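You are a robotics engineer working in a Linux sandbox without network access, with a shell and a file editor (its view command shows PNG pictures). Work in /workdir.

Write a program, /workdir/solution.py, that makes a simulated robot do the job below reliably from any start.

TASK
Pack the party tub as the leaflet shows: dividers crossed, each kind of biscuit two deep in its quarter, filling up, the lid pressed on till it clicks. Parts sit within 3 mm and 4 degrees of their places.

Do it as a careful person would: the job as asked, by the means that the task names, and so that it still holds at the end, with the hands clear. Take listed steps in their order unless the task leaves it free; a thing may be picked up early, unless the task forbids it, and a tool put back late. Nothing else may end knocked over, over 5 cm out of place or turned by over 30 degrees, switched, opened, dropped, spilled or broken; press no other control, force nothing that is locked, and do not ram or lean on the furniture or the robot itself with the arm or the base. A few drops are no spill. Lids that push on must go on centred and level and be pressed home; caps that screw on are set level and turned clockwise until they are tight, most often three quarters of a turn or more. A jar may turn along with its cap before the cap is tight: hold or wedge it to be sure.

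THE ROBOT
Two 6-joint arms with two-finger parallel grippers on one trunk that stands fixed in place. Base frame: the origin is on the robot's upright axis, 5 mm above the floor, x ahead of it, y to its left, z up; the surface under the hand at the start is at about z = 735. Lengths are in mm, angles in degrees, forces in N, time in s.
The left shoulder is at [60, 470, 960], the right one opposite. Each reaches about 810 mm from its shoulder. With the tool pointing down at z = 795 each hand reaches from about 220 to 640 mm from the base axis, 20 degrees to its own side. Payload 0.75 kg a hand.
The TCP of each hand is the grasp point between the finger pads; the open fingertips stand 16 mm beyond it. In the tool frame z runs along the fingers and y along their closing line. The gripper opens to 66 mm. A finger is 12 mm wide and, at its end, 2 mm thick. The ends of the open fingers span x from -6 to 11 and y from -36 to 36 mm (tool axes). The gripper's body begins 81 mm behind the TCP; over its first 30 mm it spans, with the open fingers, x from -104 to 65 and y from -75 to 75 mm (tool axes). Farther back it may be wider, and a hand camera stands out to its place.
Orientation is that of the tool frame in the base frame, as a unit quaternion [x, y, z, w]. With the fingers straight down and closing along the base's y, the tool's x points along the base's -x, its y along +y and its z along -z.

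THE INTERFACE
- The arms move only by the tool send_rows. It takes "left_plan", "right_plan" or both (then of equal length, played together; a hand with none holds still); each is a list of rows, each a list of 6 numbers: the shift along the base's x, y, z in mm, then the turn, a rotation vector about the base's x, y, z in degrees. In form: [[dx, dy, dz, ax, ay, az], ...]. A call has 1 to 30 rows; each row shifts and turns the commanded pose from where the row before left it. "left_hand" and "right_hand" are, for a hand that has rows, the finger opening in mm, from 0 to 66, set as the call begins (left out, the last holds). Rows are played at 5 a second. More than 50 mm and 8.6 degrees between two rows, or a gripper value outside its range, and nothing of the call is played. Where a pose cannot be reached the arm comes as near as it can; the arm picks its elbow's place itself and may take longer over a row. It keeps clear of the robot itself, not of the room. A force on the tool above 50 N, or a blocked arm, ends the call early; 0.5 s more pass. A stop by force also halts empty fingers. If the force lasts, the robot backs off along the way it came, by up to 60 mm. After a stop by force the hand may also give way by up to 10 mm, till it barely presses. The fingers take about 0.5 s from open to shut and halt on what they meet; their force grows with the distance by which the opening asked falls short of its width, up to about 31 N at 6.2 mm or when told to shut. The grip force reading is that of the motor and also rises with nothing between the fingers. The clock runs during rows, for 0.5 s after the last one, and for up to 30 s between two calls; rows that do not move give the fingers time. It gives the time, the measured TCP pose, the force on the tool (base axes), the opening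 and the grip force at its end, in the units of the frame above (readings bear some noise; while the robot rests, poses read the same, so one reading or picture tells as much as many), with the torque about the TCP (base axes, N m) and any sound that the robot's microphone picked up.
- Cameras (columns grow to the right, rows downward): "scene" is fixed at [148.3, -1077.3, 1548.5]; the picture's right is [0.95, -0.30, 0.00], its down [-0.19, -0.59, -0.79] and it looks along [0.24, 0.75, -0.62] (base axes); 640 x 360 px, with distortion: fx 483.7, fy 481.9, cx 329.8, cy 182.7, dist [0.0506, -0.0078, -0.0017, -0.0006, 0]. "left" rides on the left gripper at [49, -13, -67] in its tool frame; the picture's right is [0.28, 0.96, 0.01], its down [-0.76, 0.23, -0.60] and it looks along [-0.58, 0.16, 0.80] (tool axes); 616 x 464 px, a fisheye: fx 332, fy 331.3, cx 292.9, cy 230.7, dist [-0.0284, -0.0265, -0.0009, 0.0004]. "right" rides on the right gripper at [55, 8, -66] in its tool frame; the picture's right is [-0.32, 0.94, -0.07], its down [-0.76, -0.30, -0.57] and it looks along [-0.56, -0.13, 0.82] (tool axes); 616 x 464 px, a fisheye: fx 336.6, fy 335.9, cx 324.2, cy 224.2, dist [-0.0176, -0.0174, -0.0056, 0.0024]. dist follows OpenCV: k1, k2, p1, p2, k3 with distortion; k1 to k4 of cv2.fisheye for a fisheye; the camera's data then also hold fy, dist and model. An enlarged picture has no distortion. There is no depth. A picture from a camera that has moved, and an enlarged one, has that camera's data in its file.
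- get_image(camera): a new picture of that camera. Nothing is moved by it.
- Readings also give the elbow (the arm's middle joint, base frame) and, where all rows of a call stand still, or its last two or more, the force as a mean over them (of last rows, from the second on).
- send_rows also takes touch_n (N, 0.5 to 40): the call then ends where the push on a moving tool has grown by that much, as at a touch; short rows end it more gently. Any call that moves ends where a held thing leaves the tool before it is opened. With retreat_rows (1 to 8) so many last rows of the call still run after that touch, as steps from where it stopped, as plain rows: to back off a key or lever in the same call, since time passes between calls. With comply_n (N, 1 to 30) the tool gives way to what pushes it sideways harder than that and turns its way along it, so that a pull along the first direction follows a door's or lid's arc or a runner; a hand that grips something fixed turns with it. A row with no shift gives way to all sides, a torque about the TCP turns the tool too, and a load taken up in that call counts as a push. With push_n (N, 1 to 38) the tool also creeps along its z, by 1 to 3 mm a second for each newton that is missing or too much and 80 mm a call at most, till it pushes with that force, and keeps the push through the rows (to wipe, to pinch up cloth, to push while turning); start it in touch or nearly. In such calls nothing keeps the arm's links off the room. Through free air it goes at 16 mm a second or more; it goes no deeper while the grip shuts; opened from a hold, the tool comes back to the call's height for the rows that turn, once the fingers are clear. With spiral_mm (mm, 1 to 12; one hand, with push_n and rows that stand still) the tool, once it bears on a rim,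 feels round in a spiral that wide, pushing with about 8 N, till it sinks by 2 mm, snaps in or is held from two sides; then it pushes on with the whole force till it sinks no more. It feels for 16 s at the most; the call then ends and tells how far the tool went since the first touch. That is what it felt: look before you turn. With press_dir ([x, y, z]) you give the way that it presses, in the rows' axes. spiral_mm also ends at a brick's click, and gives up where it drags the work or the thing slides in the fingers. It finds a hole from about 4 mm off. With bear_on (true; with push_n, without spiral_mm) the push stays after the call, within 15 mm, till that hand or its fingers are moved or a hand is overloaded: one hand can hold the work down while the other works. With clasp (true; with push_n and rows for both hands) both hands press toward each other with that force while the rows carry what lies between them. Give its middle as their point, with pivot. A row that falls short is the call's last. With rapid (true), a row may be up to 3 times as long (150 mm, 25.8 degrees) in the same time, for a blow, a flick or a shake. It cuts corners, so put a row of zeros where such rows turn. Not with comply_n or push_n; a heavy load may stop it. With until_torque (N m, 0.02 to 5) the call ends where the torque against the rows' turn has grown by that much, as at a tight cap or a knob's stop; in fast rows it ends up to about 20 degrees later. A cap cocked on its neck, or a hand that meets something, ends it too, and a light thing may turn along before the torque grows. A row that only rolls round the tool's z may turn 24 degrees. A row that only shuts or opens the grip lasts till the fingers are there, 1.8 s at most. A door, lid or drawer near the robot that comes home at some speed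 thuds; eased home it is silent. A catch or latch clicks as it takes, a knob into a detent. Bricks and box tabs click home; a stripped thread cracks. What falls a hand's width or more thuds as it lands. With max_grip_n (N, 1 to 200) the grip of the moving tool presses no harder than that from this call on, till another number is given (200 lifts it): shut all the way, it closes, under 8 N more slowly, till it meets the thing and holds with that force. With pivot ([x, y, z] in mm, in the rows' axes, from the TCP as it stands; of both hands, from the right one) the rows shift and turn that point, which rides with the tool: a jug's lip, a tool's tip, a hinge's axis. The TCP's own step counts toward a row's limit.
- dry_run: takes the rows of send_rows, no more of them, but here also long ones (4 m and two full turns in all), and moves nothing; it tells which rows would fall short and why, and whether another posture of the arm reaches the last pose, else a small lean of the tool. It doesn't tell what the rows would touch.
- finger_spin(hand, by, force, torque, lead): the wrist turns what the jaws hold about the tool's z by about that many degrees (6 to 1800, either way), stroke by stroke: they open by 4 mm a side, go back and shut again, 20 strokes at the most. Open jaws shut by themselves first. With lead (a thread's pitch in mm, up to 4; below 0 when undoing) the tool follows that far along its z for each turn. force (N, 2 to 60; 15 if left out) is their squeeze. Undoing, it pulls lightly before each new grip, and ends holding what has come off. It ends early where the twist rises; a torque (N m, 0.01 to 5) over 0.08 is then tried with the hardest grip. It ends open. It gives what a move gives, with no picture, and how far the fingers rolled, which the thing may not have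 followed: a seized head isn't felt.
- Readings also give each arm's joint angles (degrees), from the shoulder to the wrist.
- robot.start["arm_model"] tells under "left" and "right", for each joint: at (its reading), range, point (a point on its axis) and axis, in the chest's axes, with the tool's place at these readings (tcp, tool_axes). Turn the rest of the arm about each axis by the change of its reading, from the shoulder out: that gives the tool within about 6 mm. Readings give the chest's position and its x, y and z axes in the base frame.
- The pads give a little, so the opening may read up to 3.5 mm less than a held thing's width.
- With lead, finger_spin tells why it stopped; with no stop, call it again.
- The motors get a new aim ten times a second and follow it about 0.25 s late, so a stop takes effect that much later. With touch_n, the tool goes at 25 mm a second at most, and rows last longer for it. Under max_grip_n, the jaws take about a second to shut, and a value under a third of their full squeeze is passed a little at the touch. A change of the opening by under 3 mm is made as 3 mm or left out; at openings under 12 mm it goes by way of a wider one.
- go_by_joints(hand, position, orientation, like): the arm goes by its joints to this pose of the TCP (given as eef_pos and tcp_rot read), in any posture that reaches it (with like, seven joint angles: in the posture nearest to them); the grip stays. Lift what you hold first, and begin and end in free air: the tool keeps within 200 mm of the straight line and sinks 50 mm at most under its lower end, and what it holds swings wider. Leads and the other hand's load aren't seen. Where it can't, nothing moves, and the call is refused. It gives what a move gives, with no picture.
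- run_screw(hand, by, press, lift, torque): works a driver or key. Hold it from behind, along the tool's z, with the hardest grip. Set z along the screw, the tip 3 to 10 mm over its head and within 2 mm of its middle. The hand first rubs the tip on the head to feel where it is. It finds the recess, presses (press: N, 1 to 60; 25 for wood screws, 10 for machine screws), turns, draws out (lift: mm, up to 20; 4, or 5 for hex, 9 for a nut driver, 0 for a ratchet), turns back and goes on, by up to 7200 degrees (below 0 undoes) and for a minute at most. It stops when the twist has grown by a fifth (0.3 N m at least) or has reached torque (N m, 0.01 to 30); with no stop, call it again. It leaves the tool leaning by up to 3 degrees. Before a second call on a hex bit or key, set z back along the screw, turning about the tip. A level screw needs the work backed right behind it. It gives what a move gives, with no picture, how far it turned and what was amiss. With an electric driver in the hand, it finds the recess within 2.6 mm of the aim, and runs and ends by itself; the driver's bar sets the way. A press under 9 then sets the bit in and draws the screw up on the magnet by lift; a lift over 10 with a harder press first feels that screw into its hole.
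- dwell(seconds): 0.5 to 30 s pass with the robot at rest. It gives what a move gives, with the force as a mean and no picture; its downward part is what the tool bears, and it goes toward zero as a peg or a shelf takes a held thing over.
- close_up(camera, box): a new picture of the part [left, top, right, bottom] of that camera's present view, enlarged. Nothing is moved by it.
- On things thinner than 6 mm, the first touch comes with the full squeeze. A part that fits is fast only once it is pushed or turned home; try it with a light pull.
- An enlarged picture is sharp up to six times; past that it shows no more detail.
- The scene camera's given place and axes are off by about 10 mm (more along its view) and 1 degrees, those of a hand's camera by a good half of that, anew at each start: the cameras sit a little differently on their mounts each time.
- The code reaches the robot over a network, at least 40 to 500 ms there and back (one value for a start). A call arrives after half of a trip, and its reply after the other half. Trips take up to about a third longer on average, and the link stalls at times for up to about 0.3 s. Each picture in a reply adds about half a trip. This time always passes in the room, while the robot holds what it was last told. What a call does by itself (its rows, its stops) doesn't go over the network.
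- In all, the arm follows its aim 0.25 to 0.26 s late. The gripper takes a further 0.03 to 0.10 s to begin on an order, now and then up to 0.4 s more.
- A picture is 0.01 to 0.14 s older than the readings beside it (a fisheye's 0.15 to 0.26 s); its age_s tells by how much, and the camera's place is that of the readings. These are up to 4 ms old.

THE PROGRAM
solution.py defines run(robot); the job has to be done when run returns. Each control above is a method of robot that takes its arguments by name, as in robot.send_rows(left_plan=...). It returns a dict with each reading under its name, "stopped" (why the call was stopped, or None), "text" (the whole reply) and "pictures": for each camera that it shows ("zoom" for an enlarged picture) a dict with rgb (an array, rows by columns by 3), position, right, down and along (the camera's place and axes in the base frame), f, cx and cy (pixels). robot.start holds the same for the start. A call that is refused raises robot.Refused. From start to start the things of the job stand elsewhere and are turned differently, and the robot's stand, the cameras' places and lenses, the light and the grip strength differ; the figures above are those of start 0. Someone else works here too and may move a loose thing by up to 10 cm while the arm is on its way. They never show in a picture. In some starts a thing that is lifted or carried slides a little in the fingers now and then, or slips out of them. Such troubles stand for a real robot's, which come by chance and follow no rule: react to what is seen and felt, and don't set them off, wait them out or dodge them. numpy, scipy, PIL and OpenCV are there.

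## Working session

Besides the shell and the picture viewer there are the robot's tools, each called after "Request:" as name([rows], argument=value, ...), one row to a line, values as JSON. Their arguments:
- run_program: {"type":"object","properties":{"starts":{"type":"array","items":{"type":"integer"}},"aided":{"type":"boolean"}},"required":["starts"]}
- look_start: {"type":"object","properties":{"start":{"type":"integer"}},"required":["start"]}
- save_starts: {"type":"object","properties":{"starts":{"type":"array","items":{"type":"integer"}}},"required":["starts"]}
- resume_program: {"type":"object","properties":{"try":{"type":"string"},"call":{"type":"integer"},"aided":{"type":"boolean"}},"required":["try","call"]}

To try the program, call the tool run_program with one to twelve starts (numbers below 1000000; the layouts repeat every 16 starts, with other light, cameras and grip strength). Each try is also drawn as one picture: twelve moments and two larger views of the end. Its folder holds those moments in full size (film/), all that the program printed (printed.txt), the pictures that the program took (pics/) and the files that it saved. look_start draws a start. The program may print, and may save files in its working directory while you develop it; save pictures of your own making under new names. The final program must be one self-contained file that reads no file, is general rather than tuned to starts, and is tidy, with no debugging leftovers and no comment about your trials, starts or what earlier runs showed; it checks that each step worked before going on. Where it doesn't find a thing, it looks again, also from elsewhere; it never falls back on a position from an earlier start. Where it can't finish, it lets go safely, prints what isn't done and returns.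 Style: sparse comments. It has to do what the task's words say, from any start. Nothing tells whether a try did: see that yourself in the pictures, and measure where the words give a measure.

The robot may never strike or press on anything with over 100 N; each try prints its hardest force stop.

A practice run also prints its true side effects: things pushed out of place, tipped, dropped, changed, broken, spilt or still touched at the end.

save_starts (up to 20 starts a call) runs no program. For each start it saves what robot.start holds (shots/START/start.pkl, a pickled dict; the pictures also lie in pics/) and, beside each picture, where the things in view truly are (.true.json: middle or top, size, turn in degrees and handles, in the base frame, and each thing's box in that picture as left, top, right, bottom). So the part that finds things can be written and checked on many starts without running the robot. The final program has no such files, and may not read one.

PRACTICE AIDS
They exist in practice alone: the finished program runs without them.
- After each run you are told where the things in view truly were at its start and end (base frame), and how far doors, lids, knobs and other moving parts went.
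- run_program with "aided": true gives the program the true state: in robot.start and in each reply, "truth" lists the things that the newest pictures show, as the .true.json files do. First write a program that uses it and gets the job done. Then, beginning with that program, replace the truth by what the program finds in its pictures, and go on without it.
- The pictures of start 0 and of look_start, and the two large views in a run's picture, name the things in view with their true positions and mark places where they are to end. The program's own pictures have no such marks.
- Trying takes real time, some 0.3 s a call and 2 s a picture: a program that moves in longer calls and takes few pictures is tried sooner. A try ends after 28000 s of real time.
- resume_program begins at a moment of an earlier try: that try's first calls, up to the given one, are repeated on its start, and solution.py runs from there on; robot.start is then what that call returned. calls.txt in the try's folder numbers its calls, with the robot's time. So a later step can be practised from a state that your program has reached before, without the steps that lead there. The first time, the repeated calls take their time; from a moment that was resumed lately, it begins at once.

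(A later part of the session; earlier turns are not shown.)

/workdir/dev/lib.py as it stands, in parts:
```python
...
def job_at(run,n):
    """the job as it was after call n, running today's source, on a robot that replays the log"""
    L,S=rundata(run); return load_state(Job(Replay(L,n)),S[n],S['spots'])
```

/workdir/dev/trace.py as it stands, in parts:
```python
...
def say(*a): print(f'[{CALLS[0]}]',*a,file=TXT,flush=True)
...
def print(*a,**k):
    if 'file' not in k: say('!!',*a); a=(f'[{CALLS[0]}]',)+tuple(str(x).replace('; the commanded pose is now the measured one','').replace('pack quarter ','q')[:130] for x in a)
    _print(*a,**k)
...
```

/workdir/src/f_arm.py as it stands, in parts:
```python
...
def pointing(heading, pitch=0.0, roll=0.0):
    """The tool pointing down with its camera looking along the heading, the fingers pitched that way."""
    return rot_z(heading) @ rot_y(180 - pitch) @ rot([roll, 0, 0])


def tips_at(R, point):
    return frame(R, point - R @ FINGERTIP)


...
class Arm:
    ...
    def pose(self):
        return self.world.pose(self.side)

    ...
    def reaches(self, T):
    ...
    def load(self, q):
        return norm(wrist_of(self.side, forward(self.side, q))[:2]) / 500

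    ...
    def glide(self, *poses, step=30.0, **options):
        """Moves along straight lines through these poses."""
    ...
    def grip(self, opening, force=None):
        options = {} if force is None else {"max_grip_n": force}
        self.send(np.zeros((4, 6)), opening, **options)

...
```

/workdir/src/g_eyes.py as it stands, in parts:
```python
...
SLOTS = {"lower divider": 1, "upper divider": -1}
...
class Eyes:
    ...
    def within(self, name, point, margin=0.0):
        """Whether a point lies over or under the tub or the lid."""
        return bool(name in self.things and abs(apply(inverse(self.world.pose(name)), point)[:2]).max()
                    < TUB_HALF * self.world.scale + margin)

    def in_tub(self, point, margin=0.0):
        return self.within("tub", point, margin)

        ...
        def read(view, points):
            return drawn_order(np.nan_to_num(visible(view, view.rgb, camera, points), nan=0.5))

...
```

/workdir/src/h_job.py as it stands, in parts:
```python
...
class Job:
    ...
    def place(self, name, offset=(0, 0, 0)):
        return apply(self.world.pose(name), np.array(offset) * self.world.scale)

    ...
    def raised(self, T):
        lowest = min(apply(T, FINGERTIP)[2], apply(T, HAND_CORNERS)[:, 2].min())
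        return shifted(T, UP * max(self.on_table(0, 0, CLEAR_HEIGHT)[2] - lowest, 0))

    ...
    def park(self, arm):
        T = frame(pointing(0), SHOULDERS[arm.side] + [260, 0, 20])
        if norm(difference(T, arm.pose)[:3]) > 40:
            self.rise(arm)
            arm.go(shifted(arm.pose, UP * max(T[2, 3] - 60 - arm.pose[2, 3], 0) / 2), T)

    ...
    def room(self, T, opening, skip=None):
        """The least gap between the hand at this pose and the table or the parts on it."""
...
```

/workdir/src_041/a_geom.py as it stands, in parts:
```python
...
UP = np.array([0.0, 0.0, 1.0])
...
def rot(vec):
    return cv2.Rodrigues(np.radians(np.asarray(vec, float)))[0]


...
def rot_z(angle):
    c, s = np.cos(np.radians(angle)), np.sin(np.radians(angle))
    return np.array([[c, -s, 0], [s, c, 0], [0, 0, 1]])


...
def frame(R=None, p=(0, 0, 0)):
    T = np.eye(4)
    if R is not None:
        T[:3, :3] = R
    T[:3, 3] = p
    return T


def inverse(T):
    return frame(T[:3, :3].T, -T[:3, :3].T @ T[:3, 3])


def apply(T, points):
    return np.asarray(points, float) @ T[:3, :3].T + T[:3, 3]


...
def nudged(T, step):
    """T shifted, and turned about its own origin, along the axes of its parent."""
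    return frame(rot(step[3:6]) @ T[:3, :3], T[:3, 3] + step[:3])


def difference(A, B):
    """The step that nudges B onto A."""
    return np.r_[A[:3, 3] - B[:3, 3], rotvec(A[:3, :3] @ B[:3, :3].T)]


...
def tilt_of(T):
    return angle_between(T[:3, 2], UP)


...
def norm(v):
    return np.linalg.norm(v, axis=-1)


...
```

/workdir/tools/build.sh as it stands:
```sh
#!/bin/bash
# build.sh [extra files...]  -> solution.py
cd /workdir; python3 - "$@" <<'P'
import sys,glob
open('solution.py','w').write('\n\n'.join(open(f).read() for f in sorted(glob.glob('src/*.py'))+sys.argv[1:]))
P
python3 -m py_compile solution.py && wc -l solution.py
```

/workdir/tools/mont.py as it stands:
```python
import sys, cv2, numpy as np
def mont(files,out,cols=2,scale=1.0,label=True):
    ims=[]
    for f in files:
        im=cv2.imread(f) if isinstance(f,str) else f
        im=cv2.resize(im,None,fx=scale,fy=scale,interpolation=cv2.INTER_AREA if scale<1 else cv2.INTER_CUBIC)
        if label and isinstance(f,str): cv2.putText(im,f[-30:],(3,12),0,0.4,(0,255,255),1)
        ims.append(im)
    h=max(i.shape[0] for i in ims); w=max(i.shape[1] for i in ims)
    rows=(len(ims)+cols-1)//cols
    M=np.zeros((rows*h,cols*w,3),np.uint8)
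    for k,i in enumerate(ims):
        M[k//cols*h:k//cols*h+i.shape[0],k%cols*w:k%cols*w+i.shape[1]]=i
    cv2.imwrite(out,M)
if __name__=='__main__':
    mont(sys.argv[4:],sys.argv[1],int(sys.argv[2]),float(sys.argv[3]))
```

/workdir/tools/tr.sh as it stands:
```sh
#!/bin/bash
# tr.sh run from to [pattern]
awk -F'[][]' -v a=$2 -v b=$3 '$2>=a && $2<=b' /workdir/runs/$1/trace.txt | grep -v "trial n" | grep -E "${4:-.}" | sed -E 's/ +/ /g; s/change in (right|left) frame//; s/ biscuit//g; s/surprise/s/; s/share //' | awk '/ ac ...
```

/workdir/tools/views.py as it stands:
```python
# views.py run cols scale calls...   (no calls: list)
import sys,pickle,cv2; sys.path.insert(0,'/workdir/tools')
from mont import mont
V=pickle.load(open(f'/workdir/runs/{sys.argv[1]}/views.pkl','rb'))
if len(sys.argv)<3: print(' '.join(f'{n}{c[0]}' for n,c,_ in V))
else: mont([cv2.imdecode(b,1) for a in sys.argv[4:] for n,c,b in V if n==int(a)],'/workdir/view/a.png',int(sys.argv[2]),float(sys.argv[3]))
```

View /workdir/runs/044_start100/film.png

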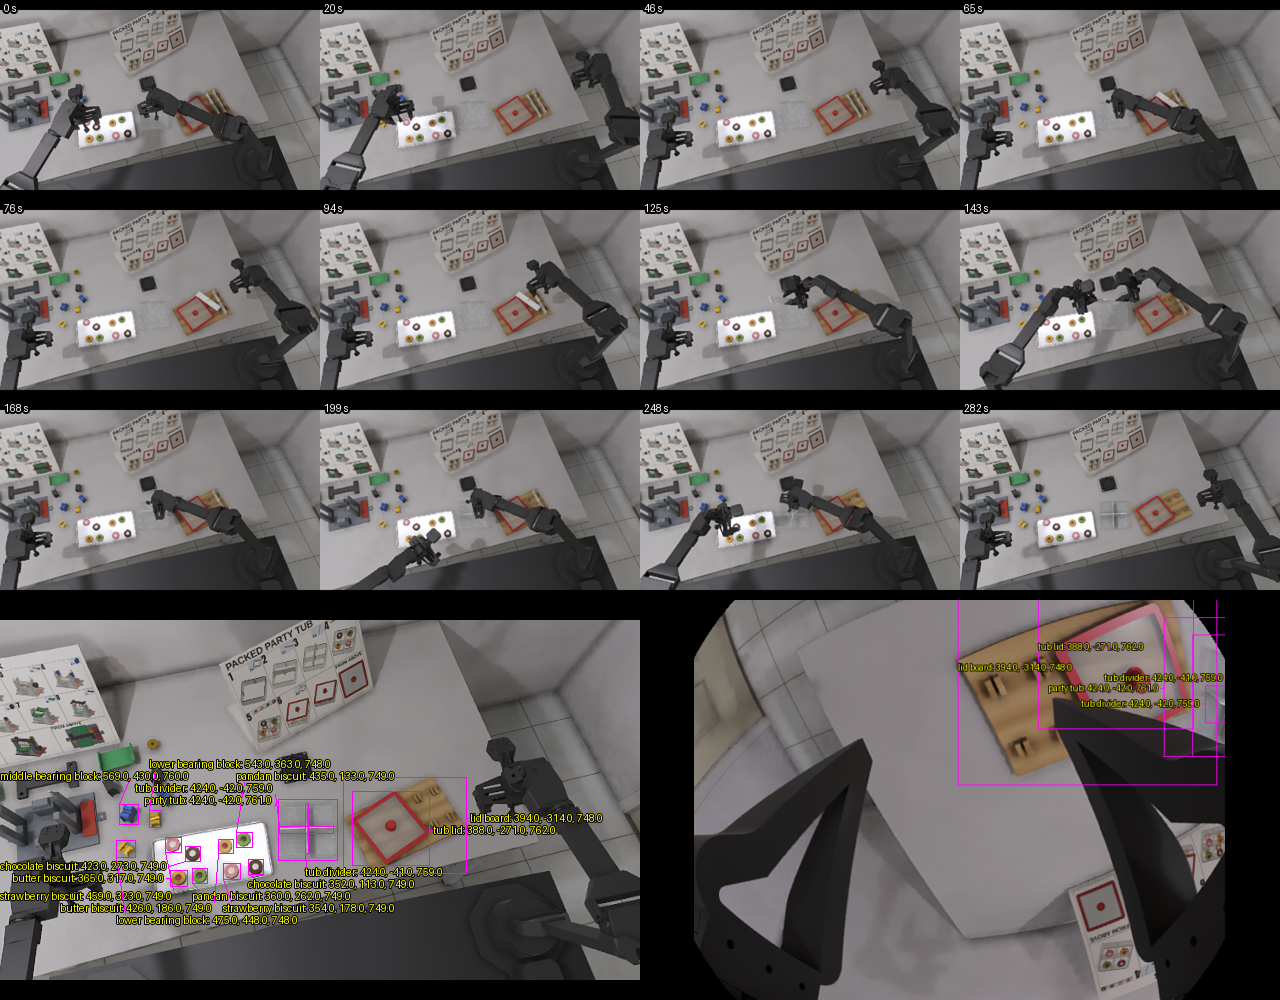

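```bash
cd /workdir && grep -v "fit .* trial" runs/044_start100/trace.txt | grep -v "accept right\|accept left\|fit .* right n\|slot_sc" | sed -n 8,85p | cut -c1-150; python3 tools/views.py 044_start100 3 0.6 $(python3 - <<'EOF'
import pickle
L=pickle.load(open('/workdir/runs/044_start100/log.pkl','rb'))
print(*[j for i,e in enumerate(L) if i>5 and e[1].get('camera')=='scene' for j in (i-2,i-1,i)])
EOF
)
```

```text
[12]    spot_divider -> False
[14]       accept lower divider: change in right frame [ 3.2 -2.1 -1.8  5.5 -0.4 -4.8] k 0.975
[14]    spot_divider -> True
[16]    fit right lower divider n40/40 share 1.00 surprise 1.2
[16]       accept lower divider: change in right frame [-0.5  0.9 -0.4 -2.6 -0.1  0.0] k 0.975
[18]    fit right lower divider n39/39 share 1.00 surprise 2.2
[18]       accept lower divider: change in right frame [-0.9  0.5 -0.6  1.8 -0.2  0.0] k 0.974
[18] == take_flat lower divider
[19]    go right calls 1 err [-0.3 -0.9 -0.3 -0.1  0.1  0.2] F [3.36, 1.91, 4.96]
[20]    fit right lower divider n35/36 share 0.97 surprise 0.9
[20]       accept lower divider: change in right frame [ 0.9  0.3 -0.3 -0.1 -0.0 -0.1] k 0.974
[23]    go right calls 3 err [-0.8  0.2  0.4  0.1  0.2 -0.1] F [10.32, 3.99, -7.42]
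[25]    grip 0.0 12 -> 32.3 9.8
[25]    close_on lower divider tips in thing [-16.1  -4.6  17.4] pitch 4 depth 7.9 F 9.8
[25] == note_hold right lower divider
[27] == turn_upright lower divider
[27] == hand_over right
[28]    go right calls 1 err [-0.4 -0.1 -0.7 -0.2 -0.3  0.0] F [-12.8, -12.42, -2.8]
[30]    go left calls 1 err [-1.1  0.8 -2.1  0.5  0.3  0.1] F [-3.31, 3.51, 1.31]
[31]    go left calls 1 err [ 0.1  0.7  1.4  0.2 -0.2 -0.2] F [-10.14, 8.97, -2.87]
[32]    grip 0.0 200 -> 1.7 32.5
[32]    close_on lower divider tips in thing [59.7  1.0 17.1] pitch 45 depth 38.5 F 32.5
[32] == note_hold left lower divider
[36]    grip 56.0 -> 56.4 0.0
[37] == hand_over left
[38]    go left calls 1 err [ 1.1 -0.3  0.8  0.2 -0.2  0.2] F [-12.01, 10.81, 0.02]
[40]    go right calls 1 err [-0.2 -0.7 -1.6 -0.2  0.1  0.1] F [-13.69, -11.84, -3.82]
[41]    go right calls 1 err [ 0.6  0.9  0.2 -0.1  0.3  0.0] F [-13.85, -13.46, -3.43]
[42]    grip 0.0 200 -> 1.7 32.7
[42]    close_on lower divider tips in thing [23.1  0.7 19.4] pitch 45 depth 38.5 F 32.7
[42] == note_hold right lower divider
[46]    grip 56.0 -> 56.4 0.0
[49] == hover right
[50]    go right calls 1 err [ 0.4  0.6 -0.0 -0.4  0.0 -0.1] F [3.5, 3.83, 5.07]
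[52]    fit left  lower divider n49/52 share 0.94 surprise 1.7
[52]       accept lower divider: change in left frame [-3.6  1.3  2.9 -1.2  0.8  0.7] k 0.973
[52]    side lower divider slide [ 0.5 -0.1  1.4]
[53]    fit right lower divider n16/18 share 0.89 surprise 1.4
[53]       accept lower divider: change in right frame [ 0.5 -0.0  0.0 -0.1 -0.1  0.0] k 0.973
[53]    held lower divider True slide [ 1.2  0.0 -0.5  0.0  1.2  0.0]
[53]    fit right tub n22/22 share 1.00 surprise 1.0
[53]       accept tub: change in right frame [-0.4 -0.7 -0.1  0.2 -0.2 -0.2] k 0.973
[53]    DIV True ends [-1.9 -0.9] [ 1.3  1.5 78.5] -0.4 1.4 | true [ 0.8  1.1 78.0] -1.0 1
[54]    go right calls 1 err [-1.3 -0.5 -0.1 -0.2  0.5 -0.0] F [-16.1, -17.27, 0.46]
[55]    go right calls 1 err [-1.3 -0.4 -0.5  0.1  0.3  0.0] F [0.68, 1.19, 4.18]
[57]    fit left  lower divider n39/49 share 0.80 surprise 0.6
[57]       accept lower divider: change in left frame [ 0.1 -0.5 -0.3 -0.1  0.1 -0.2] k 0.973
[57]    side lower divider slide [ 0.6 -0.5  1.1]
[58]    fit right lower divider n16/19 share 0.84 surprise 1.6
[58]       accept lower divider: change in right frame [ 0.6 -0.0 -0.1  0.0 -0.0  0.1] k 0.973
[58]    held lower divider True slide [ 1.3  0.0 -0.5  0.0  1.1  0.0]
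[58]    fit right tub n19/19 share 1.00 surprise 0.5
[58]       accept tub: change in right frame [-0.1 -0.2 -0.2  0.0 -0.1  0.1] k 0.973
[58]    DIV True ends [ 20.6 -17.9] [-1.3 -0.6 57.9] 15.1 0.3 | true [-0.8 -1.1 57.0] 15.0 1
[60]    go right calls 2 err [-1.1 -0.3  0.6 -0.1 -0.1  0.1] F [-10.57, -11.02, 1.05]
[62]    fit left  lower divider n46/51 share 0.90 surprise 0.6
[62]       accept lower divider: change in left frame [-1.3  0.1  1.3 -0.0  0.0  0.1] k 0.973
[62]    side lower divider slide [ 1.2 -0.7  1.2]
[63]    fit right lower divider n16/18 share 0.89 surprise 0.7
[63]       accept lower divider: change in right frame [ 0.1  0.0  0.1  0.0 -0.0 -0.0] k 0.973
[63]    held lower divider True slide [ 1.4  0.0 -0.6  0.0  1.1  0.0]
[63]    fit right tub n21/21 share 1.00 surprise 0.4
[63]       accept tub: change in right frame [ 0.1 -0.2 -0.0 -0.0 -0.1 -0.2] k 0.973
[63]    DIV True ends [0.6 0.8] [-0.7 -0.6 59.2] -0.1 0.2 | true [-0.8 -1.1 57.0] 0.0 0
[64]    go right calls 1 err [-0.3 -0.6 -0.8 -0.2 -0.0 -0.0] F [-13.2, -14.12, 1.79]
[68]    fit right lower divider n16/19 share 0.84 surprise 0.6
[68]       accept lower divider: change in right frame [ 0.0 -0.0  0.0  0.0 -0.0 -0.0] k 0.973
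[68]    held lower divider True slide [ 1.4  0.0 -0.6  0.0  1.1  0.0]
[68]    fit right tub n14/14 share 1.00 surprise 0.5
[68]       accept tub: change in right frame [-0.3  0.8 -0.0 -0.0  0.1 -0.1] k 0.973
[68]    DIV True ends [-0.5 -0.3] [ 0.4  1.6 21.6] -0.1 0.2 | true [ 0.8  1.1 20.0] 0.0 0
[69]    grip 12.0 -> 11.6 0.0
[70] == look_into_tub right
[73]    fit right tub n47/48 share 0.98 surprise 0.3
[73]       accept tub: change in right frame [-0.5 -0.0 -0.0 -0.0  0.0  0.2] k 0.973
[73]    fit right lower divider n45/49 share 0.92 surprise 1.9
[73]       accept lower divider: change in right frame [-1.2 -0.0 -0.3  0.5 -0.1  0.1] k 0.973
[73]    TUB est  | true 
```

View /workdir/view/a.png

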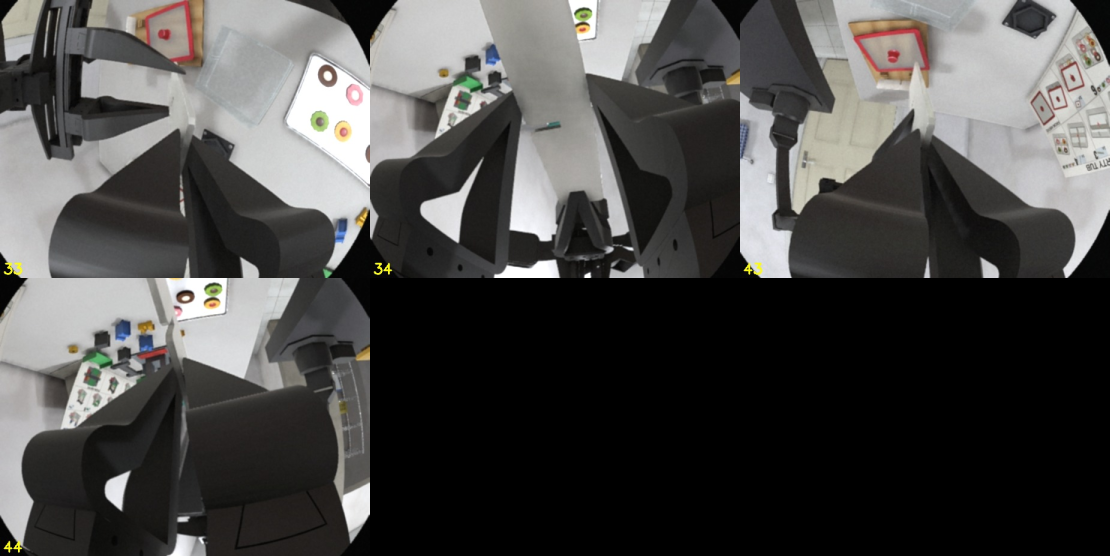

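```bash
cd /workdir && cat > dev/dropdiv.py <<'EOF'
DROPPED=set()
_hv=Job.hover
def _hover(s,arm,target,**k):
    if arm.held in SLOTS and arm.held not in DROPPED:
        name=arm.held; DROPPED.add(name); t=RNG[0].uniform(0,1)
        A=s.raised(arm.pose); B=s.raised(target()); s.park(s.left)
        arm.glide(nudged(A,difference(B,A)*t)); arm.glide(B,opening=12); arm.grip(0)
        say('DROP',name,f'{t:.2f}')
    return _hv(s,arm,target,**k)
Job.hover=_hover
RNG=[]
def _td(n):
    f=getattr(Job,n)
    def g(s,name):
        c=s.place(name,17*UP); D=[d for d in TRUTH['now'] if d['name']=='tub divider']
        if D and name in DROPPED: d=min(D,key=lambda d:norm(d['centre']-c)); print(n,name[:5],'err',c-d['centre'],f"tilt {tilt_of(s.world.pose(name)):.0f}/{d['tilt']}",'tub'*s.eyes.in_tub(c),'lid'*s.eyes.within('lid',c))
        return f(s,name)
    setattr(Job,n,g)
_td('take_flat'); _td('take_upright')
_r0=run
def run(robot):
    RNG.append(np.random.default_rng(int(abs(robot.start['left_eef_pos'][0])*1000)+1))
    Job.pack_biscuits=Job.close_tub=Job.read_leaflet=Job.find_clear_spots=lambda s:None
    _r0(robot)
EOF
tools/build.sh dev/dropdiv.py dev/trace.py
```

```text
2604 solution.py
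```

Request:
run_program(starts=[108,109,110,111,112,113], aided=true)

```text
start 108: the program ran to its end; ended at 357 s after 172 calls; force stops 0; side effects: none; picture: runs/045_start108/film.png
truly, at the start (base frame, mm): party tub middle [360.0, -156.0, 758.0], turned -89.0 degrees; tub divider middle [311.0, -524.0, 760.0], turned 169.0 degrees; tub divider middle [300.0, -581.0, 760.0], turned 169.0 degrees; chocolate biscuit middle [341.0, 194.0, 744.0], turned 145.0 degrees; chocolate biscuit middle [344.0, 134.0, 744.0], turned 177.0 degrees; pandan biscuit middle [404.0, 207.0, 744.0], turned -132.0 degrees; pandan biscuit middle [422.0, 56.0, 744.0], turned 56.0 degrees; strawberry biscuit middle [338.0, 75.0, 744.0], turned -72.0 degrees; strawberry biscuit middle [330.0, 9.0, 744.0], turned -158.0 degrees; butter biscuit middle [412.0, 120.0, 744.0], turned 60.0 degrees; butter biscuit middle [418.0, -15.0, 744.0], turned -55.0 degrees; tub lid middle [336.0, -399.0, 759.0], turned 87.0 degrees; biscuit tray middle [376.0, 99.0, 738.0], turned -93.0 degrees; lower bearing block middle [504.0, 265.0, 743.0], turned -71.0 degrees; lower bearing block middle [473.0, 314.0, 743.0], turned -60.0 degrees; middle bearing block middle [568.0, 205.0, 754.0], turned -100.0 degrees
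truly, at the end (base frame, mm): party tub middle [360.0, -156.0, 758.0], turned -89.0 degrees; tub divider middle [360.0, -156.0, 756.0], turned -89.0 degrees; tub divider middle [351.0, -289.0, 742.0], turned 175.0 degrees; chocolate biscuit middle [341.0, 194.0, 744.0], turned 145.0 degrees; chocolate biscuit middle [344.0, 134.0, 744.0], turned 177.0 degrees; pandan biscuit middle [404.0, 207.0, 744.0], turned -132.0 degrees; pandan biscuit middle [422.0, 56.0, 744.0], turned 56.0 degrees; strawberry biscuit middle [338.0, 75.0, 744.0], turned -72.0 degrees; strawberry biscuit middle [330.0, 9.0, 744.0], turned -158.0 degrees; butter biscuit middle [412.0, 120.0, 744.0], turned 60.0 degrees; butter biscuit middle [418.0, -15.0, 744.0], turned -55.0 degrees; tub lid middle [338.0, -401.0, 759.0], turned 87.0 degrees; lid board middle [325.0, -453.0, 744.0], turned -101.0 degrees; lower bearing block middle [473.0, 314.0, 743.0], turned -60.0 degrees; lower bearing block middle [504.0, 265.0, 743.0], turned -71.0 degrees; upper bearing block middle [629.0, 364.0, 753.0], turned -54.0 degrees
[39] cross the dividers: the lower divider has left the fingers
[57] take_flat lower err [-3.3 -0.4 -0.1] tilt 91/90  lid
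[127] cross the dividers: the upper divider has left the fingers
[135] take_flat upper err [-2.2 -0.2 -0.6] tilt 76/104  
[135] cross the dividers: the upper divider is out of reach
[141] take_flat upper err [-1.9 -0.1 -0.7] tilt 76/104  
[141] cross the dividers: the upper divider is out of reach
[153] take_flat upper err [-2.0 -0.4 -0.8] tilt 76/104  
[153] cross the dividers: the upper divider is out of reach
[159] take_flat upper err [-1.9 -0.3 -0.9] tilt 76/104  
[159] cross the dividers: the upper divider is out of reach
[165] take_flat upper err [-1.6 -0.5 -0.7] tilt 76/104  
[165] cross the dividers: the upper divider is out of reach
[171] take_flat upper err [-1.6 -0.5 -0.9] tilt 76/104  
[171] cross the dividers: the upper divider is out of reach
[172] Not done: cross the dividers; pack the biscuits; press the lid on

start 109: the program ran to its end; ended at 399 s after 219 calls; force stops 0; side effects: none; picture: runs/045_start109/film.png
truly, at the start (base frame, mm): party tub middle [443.0, -149.0, 758.0], turned -88.0 degrees; tub divider middle [541.0, -462.0, 760.0], turned 157.0 degrees; tub divider middle [513.0, -490.0, 760.0], turned 156.0 degrees; pandan biscuit middle [468.0, 17.0, 746.0], turned -148.0 degrees; pandan biscuit middle [543.0, 207.0, 746.0], turned -123.0 degrees; chocolate biscuit middle [555.0, 148.0, 746.0], turned -120.0 degrees; chocolate biscuit middle [550.0, 80.0, 746.0], turned 59.0 degrees; strawberry biscuit middle [523.0, 21.0, 746.0], turned 37.0 degrees; strawberry biscuit middle [464.0, 213.0, 746.0], turned -19.0 degrees; butter biscuit middle [473.0, 140.0, 746.0], turned 39.0 degrees; butter biscuit middle [455.0, 89.0, 746.0], turned 64.0 degrees; tub lid middle [531.0, -323.0, 759.0], turned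 4.0 degrees; biscuit tray middle [509.0, 111.0, 741.0], turned -96.0 degrees; lower bearing block middle [585.0, 321.0, 745.0], turned -87.0 degrees; middle bearing block middle [668.0, 292.0, 757.0], turned -89.0 degrees; middle bearing block middle [660.0, 393.0, 757.0], turned -118.0 degrees
truly, at the end (base frame, mm): party tub middle [443.0, -149.0, 758.0], turned -88.0 degrees; tub divider middle [444.0, -149.0, 756.0], turned -88.0 degrees; tub divider middle [436.0, -245.0, 746.0], turned -172.0 degrees; pandan biscuit middle [468.0, 17.0, 746.0], turned -148.0 degrees; pandan biscuit middle [543.0, 207.0, 746.0], turned -123.0 degrees; chocolate biscuit middle [555.0, 148.0, 746.0], turned -120.0 degrees; chocolate biscuit middle [550.0, 80.0, 746.0], turned 59.0 degrees; strawberry biscuit middle [523.0, 21.0, 746.0], turned 37.0 degrees; strawberry biscuit middle [464.0, 213.0, 746.0], turned -19.0 degrees; butter biscuit middle [473.0, 140.0, 746.0], turned 39.0 degrees; butter biscuit middle [455.0, 89.0, 746.0], turned 64.0 degrees; tub lid middle [531.0, -323.0, 759.0], turned 4.0 degrees; lid board middle [567.0, -402.0, 746.0], turned -113.0 degrees; lower bearing block middle [574.0, 398.0, 745.0], turned -80.0 degrees; lower bearing block middle [585.0, 321.0, 745.0], turned -87.0 degrees; middle bearing block middle [660.0, 393.0, 757.0], turned -118.0 degrees
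[38] cross the dividers: the lower divider has left the fingers
[51] take_flat lower err [-3.2 -9.7 -0.3] tilt 91/90  lid
[119] cross the dividers: the upper divider has left the fingers
[138] take_flat upper err [-4.9 -6.6 -1.0] tilt 57/125  
[138] cross the dividers: the upper divider is out of reach
[170] take_flat upper err [-4.9 -6.5 -1.1] tilt 75/125  
[170] cross the dividers: the upper divider is out of reach
[186] take_flat upper err [-4.2 -6.8 -1.3] tilt 124/125  
[186] cross the dividers: the upper divider is out of reach
[192] take_flat upper err [-4.3 -6.5 -0.9] tilt 56/125  
[192] cross the dividers: the upper divider is out of reach
[198] take_flat upper err [-4.6 -8.1 -4.6] tilt 114/125  
[201] cross the dividers: the upper divider has moved
[218] take_flat upper err [-3.7 -6.7 -1.5] tilt 124/125  
[218] cross the dividers: the upper divider is out of reach
[219] Not done: cross the dividers; pack the biscuits; press the lid on

start 110: the program ran to its end; ended at 812 s after 419 calls; force stops 0; side effects: none; picture: runs/045_start110/film.png
truly, at the start (base frame, mm): party tub middle [329.0, -77.0, 754.0], turned -90.0 degrees; tub divider middle [349.0, -409.0, 756.0], turned -174.0 degrees; tub divider middle [355.0, -462.0, 756.0], turned -156.0 degrees; chocolate biscuit middle [364.0, 186.0, 741.0], turned -153.0 degrees; chocolate biscuit middle [385.0, 128.0, 741.0], turned 51.0 degrees; pandan biscuit middle [370.0, 242.0, 741.0], turned 24.0 degrees; pandan biscuit middle [315.0, 108.0, 741.0], turned 38.0 degrees; strawberry biscuit middle [289.0, 312.0, 741.0], turned 10.0 degrees; strawberry biscuit middle [301.0, 175.0, 741.0], turned 46.0 degrees; butter biscuit middle [288.0, 235.0, 741.0], turned 57.0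 degrees; butter biscuit middle [357.0, 305.0, 741.0], turned -122.0 degrees; tub lid middle [411.0, -289.0, 755.0], turned -74.0 degrees; lower bearing block middle [447.0, 326.0, 741.0], turned -91.0 degrees; biscuit tray middle [325.0, 214.0, 737.0], turned -82.0 degrees; middle bearing block middle [523.0, 330.0, 754.0], turned -83.0 degrees; middle bearing block middle [507.0, 401.0, 754.0], turned -78.0 degrees
truly, at the end (base frame, mm): party tub middle [337.0, -75.0, 754.0], turned -90.0 degrees; tub divider middle [325.0, -76.0, 774.0], turned 179.0 degrees; tub divider middle [341.0, -249.0, 765.0], turned -169.0 degrees; chocolate biscuit middle [364.0, 186.0, 741.0], turned -153.0 degrees; chocolate biscuit middle [385.0, 128.0, 741.0], turned 51.0 degrees; pandan biscuit middle [370.0, 242.0, 741.0], turned 24.0 degrees; pandan biscuit middle [315.0, 108.0, 741.0], turned 38.0 degrees; strawberry biscuit middle [289.0, 312.0, 741.0], turned 10.0 degrees; strawberry biscuit middle [301.0, 175.0, 741.0], turned 46.0 degrees; butter biscuit middle [288.0, 235.0, 741.0], turned 57.0 degrees; butter biscuit middle [357.0, 305.0, 741.0], turned -122.0 degrees; tub lid middle [411.0, -289.0, 755.0], turned -74.0 degrees; lid board middle [342.0, -342.0, 741.0], turned -84.0 degrees; lower bearing block middle [459.0, 443.0, 741.0], turned -27.0 degrees; middle bearing block middle [507.0, 401.0, 754.0], turned -78.0 degrees; lower bearing block middle [447.0, 326.0, 741.0], turned -91.0 degrees
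[42] cross the dividers: the lower divider has left the fingers
[67] take_flat lower err [-0.7 -0.9  3.3] tilt 90/88  
[137] cross the dividers: the upper divider has left the fingers
[154] take_upright upper err [  6.0   5.8 -17.0] tilt 2/0 tub 
[206] cross the dividers: the upper divider is not to be seen in its place
[278] cross the dividers: the upper divider was not found
[302] take_upright upper err [-2.5  0.4  2.0] tilt 7/18 tub 
[306] cross the dividers: the upper divider has moved
[325] take_upright upper err [ -1.8   6.0 -13.6] tilt 7/18 tub 
[327] cross the dividers: the upper divider has moved
[346] take_upright upper err [ 0.6  3.2 -6.0] tilt 5/18 tub 
[349] cross the dividers: the upper divider has moved
[418] cross the dividers: the upper divider was not found
[419] Not done: cross the dividers; pack the biscuits; press the lid on

start 111: the program ran to its end; ended at 341 s after 183 calls; force stops 0; side effects: none; picture: runs/045_start111/film.png
truly, at the start (base frame, mm): party tub middle [439.0, -220.0, 759.0], turned -98.0 degrees; tub divider middle [407.0, -584.0, 761.0], turned 176.0 degrees; tub divider middle [396.0, -625.0, 761.0], turned 172.0 degrees; chocolate biscuit middle [345.0, 28.0, 745.0], turned -92.0 degrees; chocolate biscuit middle [308.0, 98.0, 745.0], turned -51.0 degrees; pandan biscuit middle [388.0, 65.0, 745.0], turned -82.0 degrees; pandan biscuit middle [360.0, 135.0, 745.0], turned -164.0 degrees; strawberry biscuit middle [415.0, 2.0, 745.0], turned -84.0 degrees; strawberry biscuit middle [290.0, 162.0, 745.0], turned 84.0 degrees; butter biscuit middle [359.0, -46.0, 745.0], turned -37.0 degrees; butter biscuit middle [366.0, 205.0, 745.0], turned 0.0 degrees; tub lid middle [417.0, -448.0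, 760.0], turned 107.0 degrees; biscuit tray middle [353.0, 81.0, 739.0], turned -73.0 degrees; lid board middle [412.0, -511.0, 745.0], turned -94.0 degrees; lower bearing block middle [476.0, 230.0, 743.0], turned -56.0 degrees; middle bearing block middle [529.0, 190.0, 754.0], turned -27.0 degrees
truly, at the end (base frame, mm): 
[36] cross the dividers: the lower divider has left the fingers
[48] take_flat lower err [ 1.6 -2.5 -3.3] tilt 88/90  lid
[117] cross the dividers: the upper divider has left the fingers
[125] take_flat upper err [-0.3 -0.4 -2.2] tilt 90/90  lid

start 112: the program ran to its end; ended at 344 s after 197 calls; force stops 0; side effects: none; picture: runs/045_start112/film.png
truly, at the start (base frame, mm): party tub middle [383.0, -60.0, 757.0], turned -98.0 degrees; tub divider middle [327.0, -404.0, 759.0], turned -174.0 degrees; tub divider middle [347.0, -437.0, 759.0], turned -175.0 degrees; pandan biscuit middle [371.0, 67.0, 744.0], turned 18.0 degrees; pandan biscuit middle [302.0, 269.0, 744.0], turned -10.0 degrees; chocolate biscuit middle [391.0, 127.0, 744.0], turned 37.0 degrees; chocolate biscuit middle [325.0, 204.0, 744.0], turned -118.0 degrees; strawberry biscuit middle [306.0, 137.0, 744.0], turned 66.0 degrees; strawberry biscuit middle [378.0, 229.0, 744.0], turned 40.0 degrees; butter biscuit middle [385.0, 294.0, 744.0], turned 77.0 degrees; butter biscuit middle [313.0, 84.0, 744.0], turned -99.0 degrees; tub lid middle [306.0, -270.0, 758.0], turned -165.0 degrees; middle bearing block middle [486.0, 349.0, 754.0], turned -96.0 degrees; upper bearing block middle [543.0, 326.0, 752.0], turned -40.0 degrees; lower bearing block middle [441.0, 391.0, 743.0], turned -52.0 degrees; lower bearing block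 middle [355.0, 378.0, 743.0], turned -107.0 degrees
truly, at the end (base frame, mm): party tub middle [383.0, -61.0, 757.0], turned -98.0 degrees; tub divider middle [384.0, -60.0, 755.0], turned -98.0 degrees; tub divider middle [352.0, -427.0, 744.0], turned -174.0 degrees; pandan biscuit middle [371.0, 67.0, 744.0], turned 18.0 degrees; pandan biscuit middle [302.0, 269.0, 744.0], turned -10.0 degrees; chocolate biscuit middle [391.0, 127.0, 744.0], turned 37.0 degrees; chocolate biscuit middle [325.0, 204.0, 744.0], turned -118.0 degrees; strawberry biscuit middle [306.0, 137.0, 744.0], turned 66.0 degrees; strawberry biscuit middle [378.0, 229.0, 744.0], turned 40.0 degrees; butter biscuit middle [385.0, 294.0, 744.0], turned 77.0 degrees; butter biscuit middle [313.0, 84.0, 744.0], turned -99.0 degrees; tub lid middle [311.0, -270.0, 758.0], turned -165.0 degrees; lower bearing block middle [355.0, 378.0, 743.0], turned -107.0 degrees; lid board middle [324.0, -336.0, 744.0], turned -84.0 degrees; lower bearing block middle [441.0, 391.0, 743.0], turned -52.0 degrees; middle bearing block middle [483.0, 471.0, 754.0], turned -62.0 degrees
[38] cross the dividers: the lower divider has left the fingers
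[57] take_flat lower err [-8.2 -9.1 -0.3] tilt 102/106  
[64] cross the dividers: the right arm was stopped: stopped in row 4 (right hand): the held thing left the tool
[71] take_flat lower err [-7.6 -8.9 -0.5] tilt 104/108  
[136] cross the dividers: the upper divider was not found
[148] cross the dividers: the upper divider was not found
[160] cross the dividers: the upper divider was not found
[172] cross the dividers: the upper divider was not found
[184] cross the dividers: the upper divider was not found
[196] cross the dividers: the upper divider was not found
[197] Not done: cross the dividers; pack the biscuits; press the lid on

start 113: the program ran to its end; ended at 519 s after 251 calls; force stops 0; side effects: none; picture: runs/045_start113/film.png
truly, at the start (base frame, mm): party tub middle [401.0, -345.0, 760.0], turned -95.0 degrees; tub divider middle [297.0, -692.0, 761.0], turned 157.0 degrees; tub divider middle [296.0, -741.0, 761.0], turned 157.0 degrees; pandan biscuit middle [369.0, 54.0, 745.0], turned -62.0 degrees; pandan biscuit middle [418.0, -16.0, 745.0], turned 78.0 degrees; chocolate biscuit middle [352.0, -188.0, 745.0], turned -126.0 degrees; chocolate biscuit middle [436.0, -118.0, 745.0], turned 88.0 degrees; strawberry biscuit middle [368.0, -119.0, 745.0], turned 99.0 degrees; strawberry biscuit middle [437.0, 56.0, 745.0], turned 148.0 degrees; butter biscuit middle [348.0, -25.0, 745.0], turned -80.0 degrees; butter biscuit middle [437.0, -181.0, 745.0], turned 164.0 degrees; tub lid middle [319.0, -558.0, 760.0], turned 2.0 degrees; biscuit tray middle [394.0, -69.0, 740.0], turned -90.0 degrees; lower bearing block middle [542.0, 63.0, 745.0], turned -49.0 degrees; lower bearing block middle [561.0, 150.0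, 745.0], turned -45.0 degrees; lid board middle [326.0, -624.0, 746.0], turned -113.0 degrees
truly, at the end (base frame, mm): party tub middle [261.0, -848.0, 764.0], turned 156.0 degrees; tub divider middle [261.0, -848.0, 762.0], turned 156.0 degrees; tub divider middle [292.0, -741.0, 761.0], turned 157.0 degrees; pandan biscuit middle [369.0, 54.0, 745.0], turned -62.0 degrees; pandan biscuit middle [418.0, -16.0, 745.0], turned 78.0 degrees; chocolate biscuit middle [352.0, -188.0, 745.0], turned -126.0 degrees; chocolate biscuit middle [436.0, -118.0, 745.0], turned 88.0 degrees; strawberry biscuit middle [368.0, -119.0, 745.0], turned 99.0 degrees; strawberry biscuit middle [437.0, 56.0, 745.0], turned 148.0 degrees; butter biscuit middle [348.0, -25.0, 745.0], turned -80.0 degrees; butter biscuit middle [437.0, -181.0, 745.0], turned 164.0 degrees; tub lid middle [319.0, -558.0, 760.0], turned 2.0 degrees; lid board middle [326.0, -625.0, 746.0], turned -113.0 degrees; handwheel roller middle [694.0, 496.0, 772.0], turned -107.0 degrees
[36] cross the dividers: the lower divider has left the fingers
[48] take_upright lower err [-5.2 -1.5 -1.7] tilt 1/1  
[102] cross the dividers: the upper divider has left the fingers
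[108] take_upright upper err [-84.2   0.2  12.6] tilt 3/0 tub 
[136] cross the dividers: the tub is no longer to be seen
[153] cross the dividers: the tub is no longer to be seen
[170] cross the dividers: the tub is no longer to be seen
[187] cross the dividers: the tub is no longer to be seen
[199] take_upright upper err [-4.6 -0.9 -2.8] tilt 1/180  lid
[228] cross the dividers: the tub is no longer to be seen
[246] cross the dividers: the tub is no longer to be seen
[251] Not done: cross the dividers; pack the biscuits; press the lid on
```

```bash
cd /workdir && tools/tr.sh 045_start113 102 116 | grep -v "trial" | cut -c1-140; tools/tr.sh 045_start110 137 206 'spot|fit right upper|close_on|DIV|side|!!' | cut -c1-140; python3 - <<'EOF'
import pickle,cv2,numpy as np,sys
sys.path.insert(0,'/workdir/tools')
def get(run,ns):
    V={n:cv2.imdecode(im,1) for n,c,im in pickle.load(open(f'/workdir/runs/{run}/views.pkl','rb'))}
    return [cv2.resize(V[min(V,key=lambda m:abs(m-n))],(462,348)) for n in ns]
ims=get('045_start113',[104,106,108])+get('045_start110',[150,152,154])+get('045_start108',[135])+get('045_start109',[138,136])
cv2.imwrite('/workdir/view/a.png',np.vstack([np.hstack(ims[i:i+3]) for i in (0,3,6)]))
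EOF
```

```text
[102] !! cross the dividers: the upper divider has left the fingers
[102] == recover
[102] == note_loss upper divider
[102] == fit_divider upper divider
[102] == take_divider upper divider
[102] == find_fallen_divider upper divider =>  [-2.3 0.3 -9.4 1.8 -1.1 0.6] k 1.040
[104] spot_divider -> True
[106] fit right upper divider n33/56 0.59 s 5.1
[108] fit right upper divider n33/47 0.70 s 1.7 =>  [ 1.1 -0.6 0.7 0.7 0.7 0.1] k 1.040
[108] == take_upright upper divider
[108] !! take_upright upper err [-84.2 0.2 12.6] tilt 3/0 tub 
[109] go right calls 1 err [-0.5 -0.7 -1.2 -0.2 0.1 0.2] F [2.07, -0.11, 5.74]
[110] fit right upper divider n20/21 0.95 s 3.8 =>  [-1.5 4.3 -0.4 -0.1 -1.6 0.4] k 1.042
[111] go right calls 1 err [-0.3 -0.2 -0.1 -0.4 -0.2 0.1] F [1.07, 2.18, 6.34]
[113] go right calls 2 err [ 0.9 0.0 0.4 0.2 -0.1 0.1] F [0.48, -0.85, -8.26]
[114] fit right upper divider n48/71 0.68 s 2.1 =>  [-0.4 0.1 0.8 0.1 -0.6 0.3] k 1.042
[115] grip 0.0 200 -> 2.6 29.9
[115] close_on upper divider tips in thing [22.0 -0.9 23.4] pitch 2 depth 40.4 F 29.9
[115] == note_hold right upper divider
[116] fit right upper divider n24/34 0.71 s 5.4
[116] fit right upper divider n26/34 0.76 s 4.5 =>  [-1.2 0.3 10.6 -0.4 -2.3 0.4] k 1.043
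[116] held upper divider True slide [-0.0 0.0 7.0 0.0 -2.4 0.0]

[137] !! cross the dividers: the upper divider has left the fingers
[140] spot_divider -> False
[142] spot_divider -> False
[144] spot_divider -> True
[146] fit right upper divider n17/45 0.38 s 1.3
[148] fit right upper divider n17/56 0.30 s 5.4
[150] spot_divider -> True
[152] fit right upper divider n36/45 0.80 s 3.4
[154] fit right upper divider n18/56 0.32 s 2.6
[154] !! take_upright upper err [ 6.0 5.8 -17.0] tilt 2/0 tub 
[156] fit right upper divider n16/34 0.47 s 0.6
[159] fit right upper divider n17/52 0.33 s 6.4
[160] close_on upper divider tips in thing [23.0 -0.7 21.0] pitch 2 depth 38.1 F 33.2
[161] fit right upper divider n2/10 0.20 s 1.6
[161] fit right upper divider n7/18 0.39 s 4.0
[166] side upper divider slide [0.0 0.0 0.0]
[167] fit right upper divider n3/10 0.30 s 2.4
[167] fit right upper divider n6/27 0.22 s 4.8
[167] DIV False ends [1.0 0.9] [ 1.0 0.9 76.6] -0.0 0.3 | true [-12.0 -2.0 97.0] 0.0 1
[174] side upper divider slide [0.0 0.0 0.0]
[175] fit right upper divider n3/10 0.30 s 2.2
[175] fit right upper divider n6/24 0.25 s 2.8
[175] DIV False ends [0.1 0.9] [ 0.1 0.5 77.3] 0.3 0.5 | true [-12.0 0.0 98.0] 0.0 2
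[182] side upper divider slide [0.0 0.0 0.0]
[183] fit right upper divider n3/10 0.30 s 2.2
[183] fit right upper divider n6/14 0.43 s 4.9
[183] DIV True ends [-0.1 0.2] [ 2.6 0.1 76.9] 0.1 0.4 | true [-9.0 0.0 97.0] 0.0 2
[187] side upper divider slide [0.0 0.0 0.0]
[188] fit right upper divider n0/10 0.00 s 0.0
[188] fit right upper divider n7/7 1.00 s 7.3
[188] DIV False ends [-19.5 19.2] [ 0.0 -0.1 57.8] 15.4 0.3 | true [-12.0 -2.0 78.0] 15.0 2
[191] side upper divider slide [0.0 0.0 0.0]
[192] fit right upper divider n3/10 0.30 s 2.3
[192] fit right upper divider n8/24 0.33 s 4.0
[192] DIV False ends [0.5 0.6] [ 0.1 0.6 58.2] 0.0 0.1 | true [-12.0 0.0 79.0] 0.0 2
[197] fit right upper divider n1/11 0.09 s 1.8
[197] fit right upper divider n10/16 0.62 s 6.7
[197] DIV False ends [-0.6 -0.7] [-0.1 -0.6 21.5] -0.1 0.0 | true [-9.0 -1.0 49.0] -1.0 12
[202] fit right upper divider n15/50 0.30 s 1.8
[204] fit right upper divider n7/17 0.41 s 4.1
[206] fit right upper divider n11/26 0.42 s 3.2
[206] !! cross the dividers: the upper divider is not to be seen in its place
```

View /workdir/view/a.png

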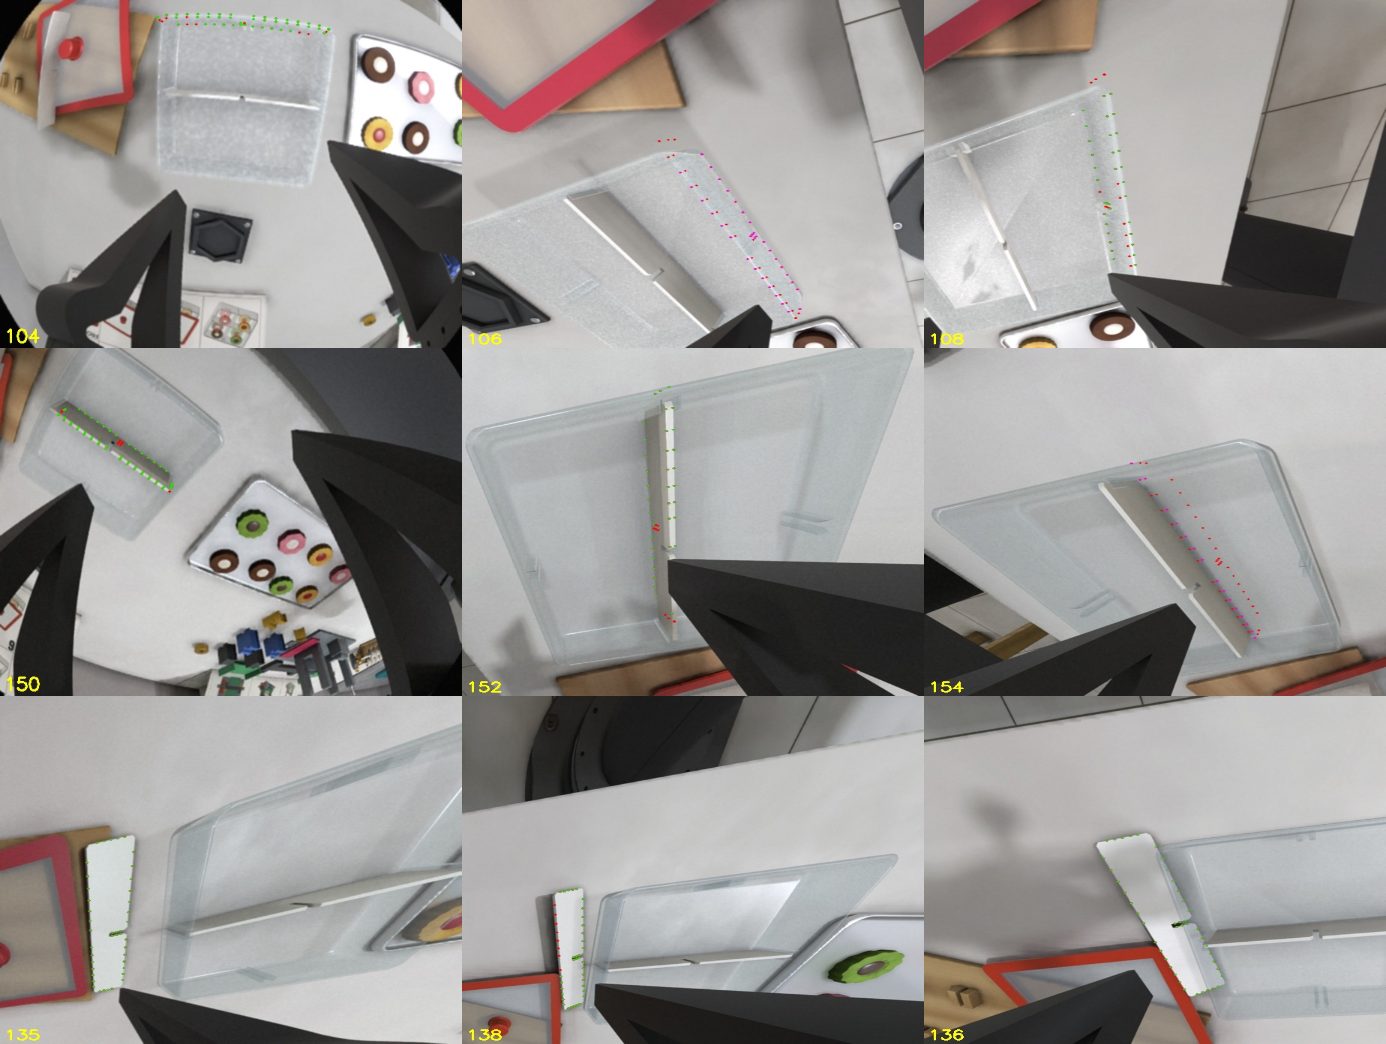

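```bash
cd /workdir && cat > /tmp/t.py <<'EOF'
exec(open('/workdir/dev/lib.py').read())
np.set_printoptions(precision=0)
j=job_at('045_start108',135); w=j.world; name='upper divider'; width=34*w.scale
face = frame(rot([-90 * np.sign(w.pose(name)[2, 1]), 0, 0]), width / 2 * UP)
for turn in (0,180):
  for along in (-16,-60):
    T=w.pose(name) @ face @ tips_at(pointing(turn, 0), rot_z(turn) @ [along, 0, 2]); print(turn,along,j.right.reaches(T),j.room(T,width+10),T[:3,2]*100,apply(inverse(w.pose('tub')),T[:3,3]))
EOF
python3 /tmp/t.py; grep -n "def slot_scores" -A22 src/e_search.py; python3 tools/views.py 045_start112 3 0.7 55 57 59 67 69 71
```

```text
0 -16 True -inf [ -4. -23. -97.] [   3. -130.   25.]
0 -60 True -inf [ -4. -23. -97.] [  47. -134.   24.]
180 -16 True -inf [ -4. -23. -97.] [ -22. -128.   26.]
180 -60 True -inf [ -4. -23. -97.] [ -66. -124.   27.]
183:def slot_scores(view, T):
184-    """For a divider known only by its long edges: {slot: (score, shift of its middle along it)}."""
185-    along = np.arange(-140, 140.1, 0.5)
186-    face = np.copysign(1.5, inverse(T)[1, 3])
187-
188-    def profile(channel, y, z):
189-        points = np.c_[along, np.full(len(along), y), np.full(len(along), z)]
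190-        values = ndimage.convolve1d(visible(view, view.channels[channel], T, points), np.ones(3) / 3)
191-        return lambda shift: np.roll(values, -int(round(2 * shift)))
192-
193-    def vote(values, most):
194-        return np.clip(np.nan_to_num(values) / most, 0, 1)
195-
196-    def gap(channel, y, z, most):
197-        at = profile(channel, y, z)
198-        return vote(np.minimum(at(-5), at(5)) - at(0), most)
199-
200-    top = profile("light", 0, DIVIDER_HEIGHT)
201-    ends = sum(vote(top(s * (DIVIDER_HALF - 3)) - top(s * (DIVIDER_HALF + 3)), 0.3) for s in (-1, 1))
202-    slots = {1: gap("pale", -face / 2, DIVIDER_HEIGHT, 0.4) + gap("light", 0, DIVIDER_HEIGHT, 0.4),
203-             -1: gap("pale", face, 3, 0.4) + gap("pale", face, 9, 0.4)}
204-    scores = {slot: ndimage.gaussian_filter1d(ends / 2 + slots[slot] - slots[-slot] / 2, 2) * (abs(along) < 55)
205-              for slot in slots}
```

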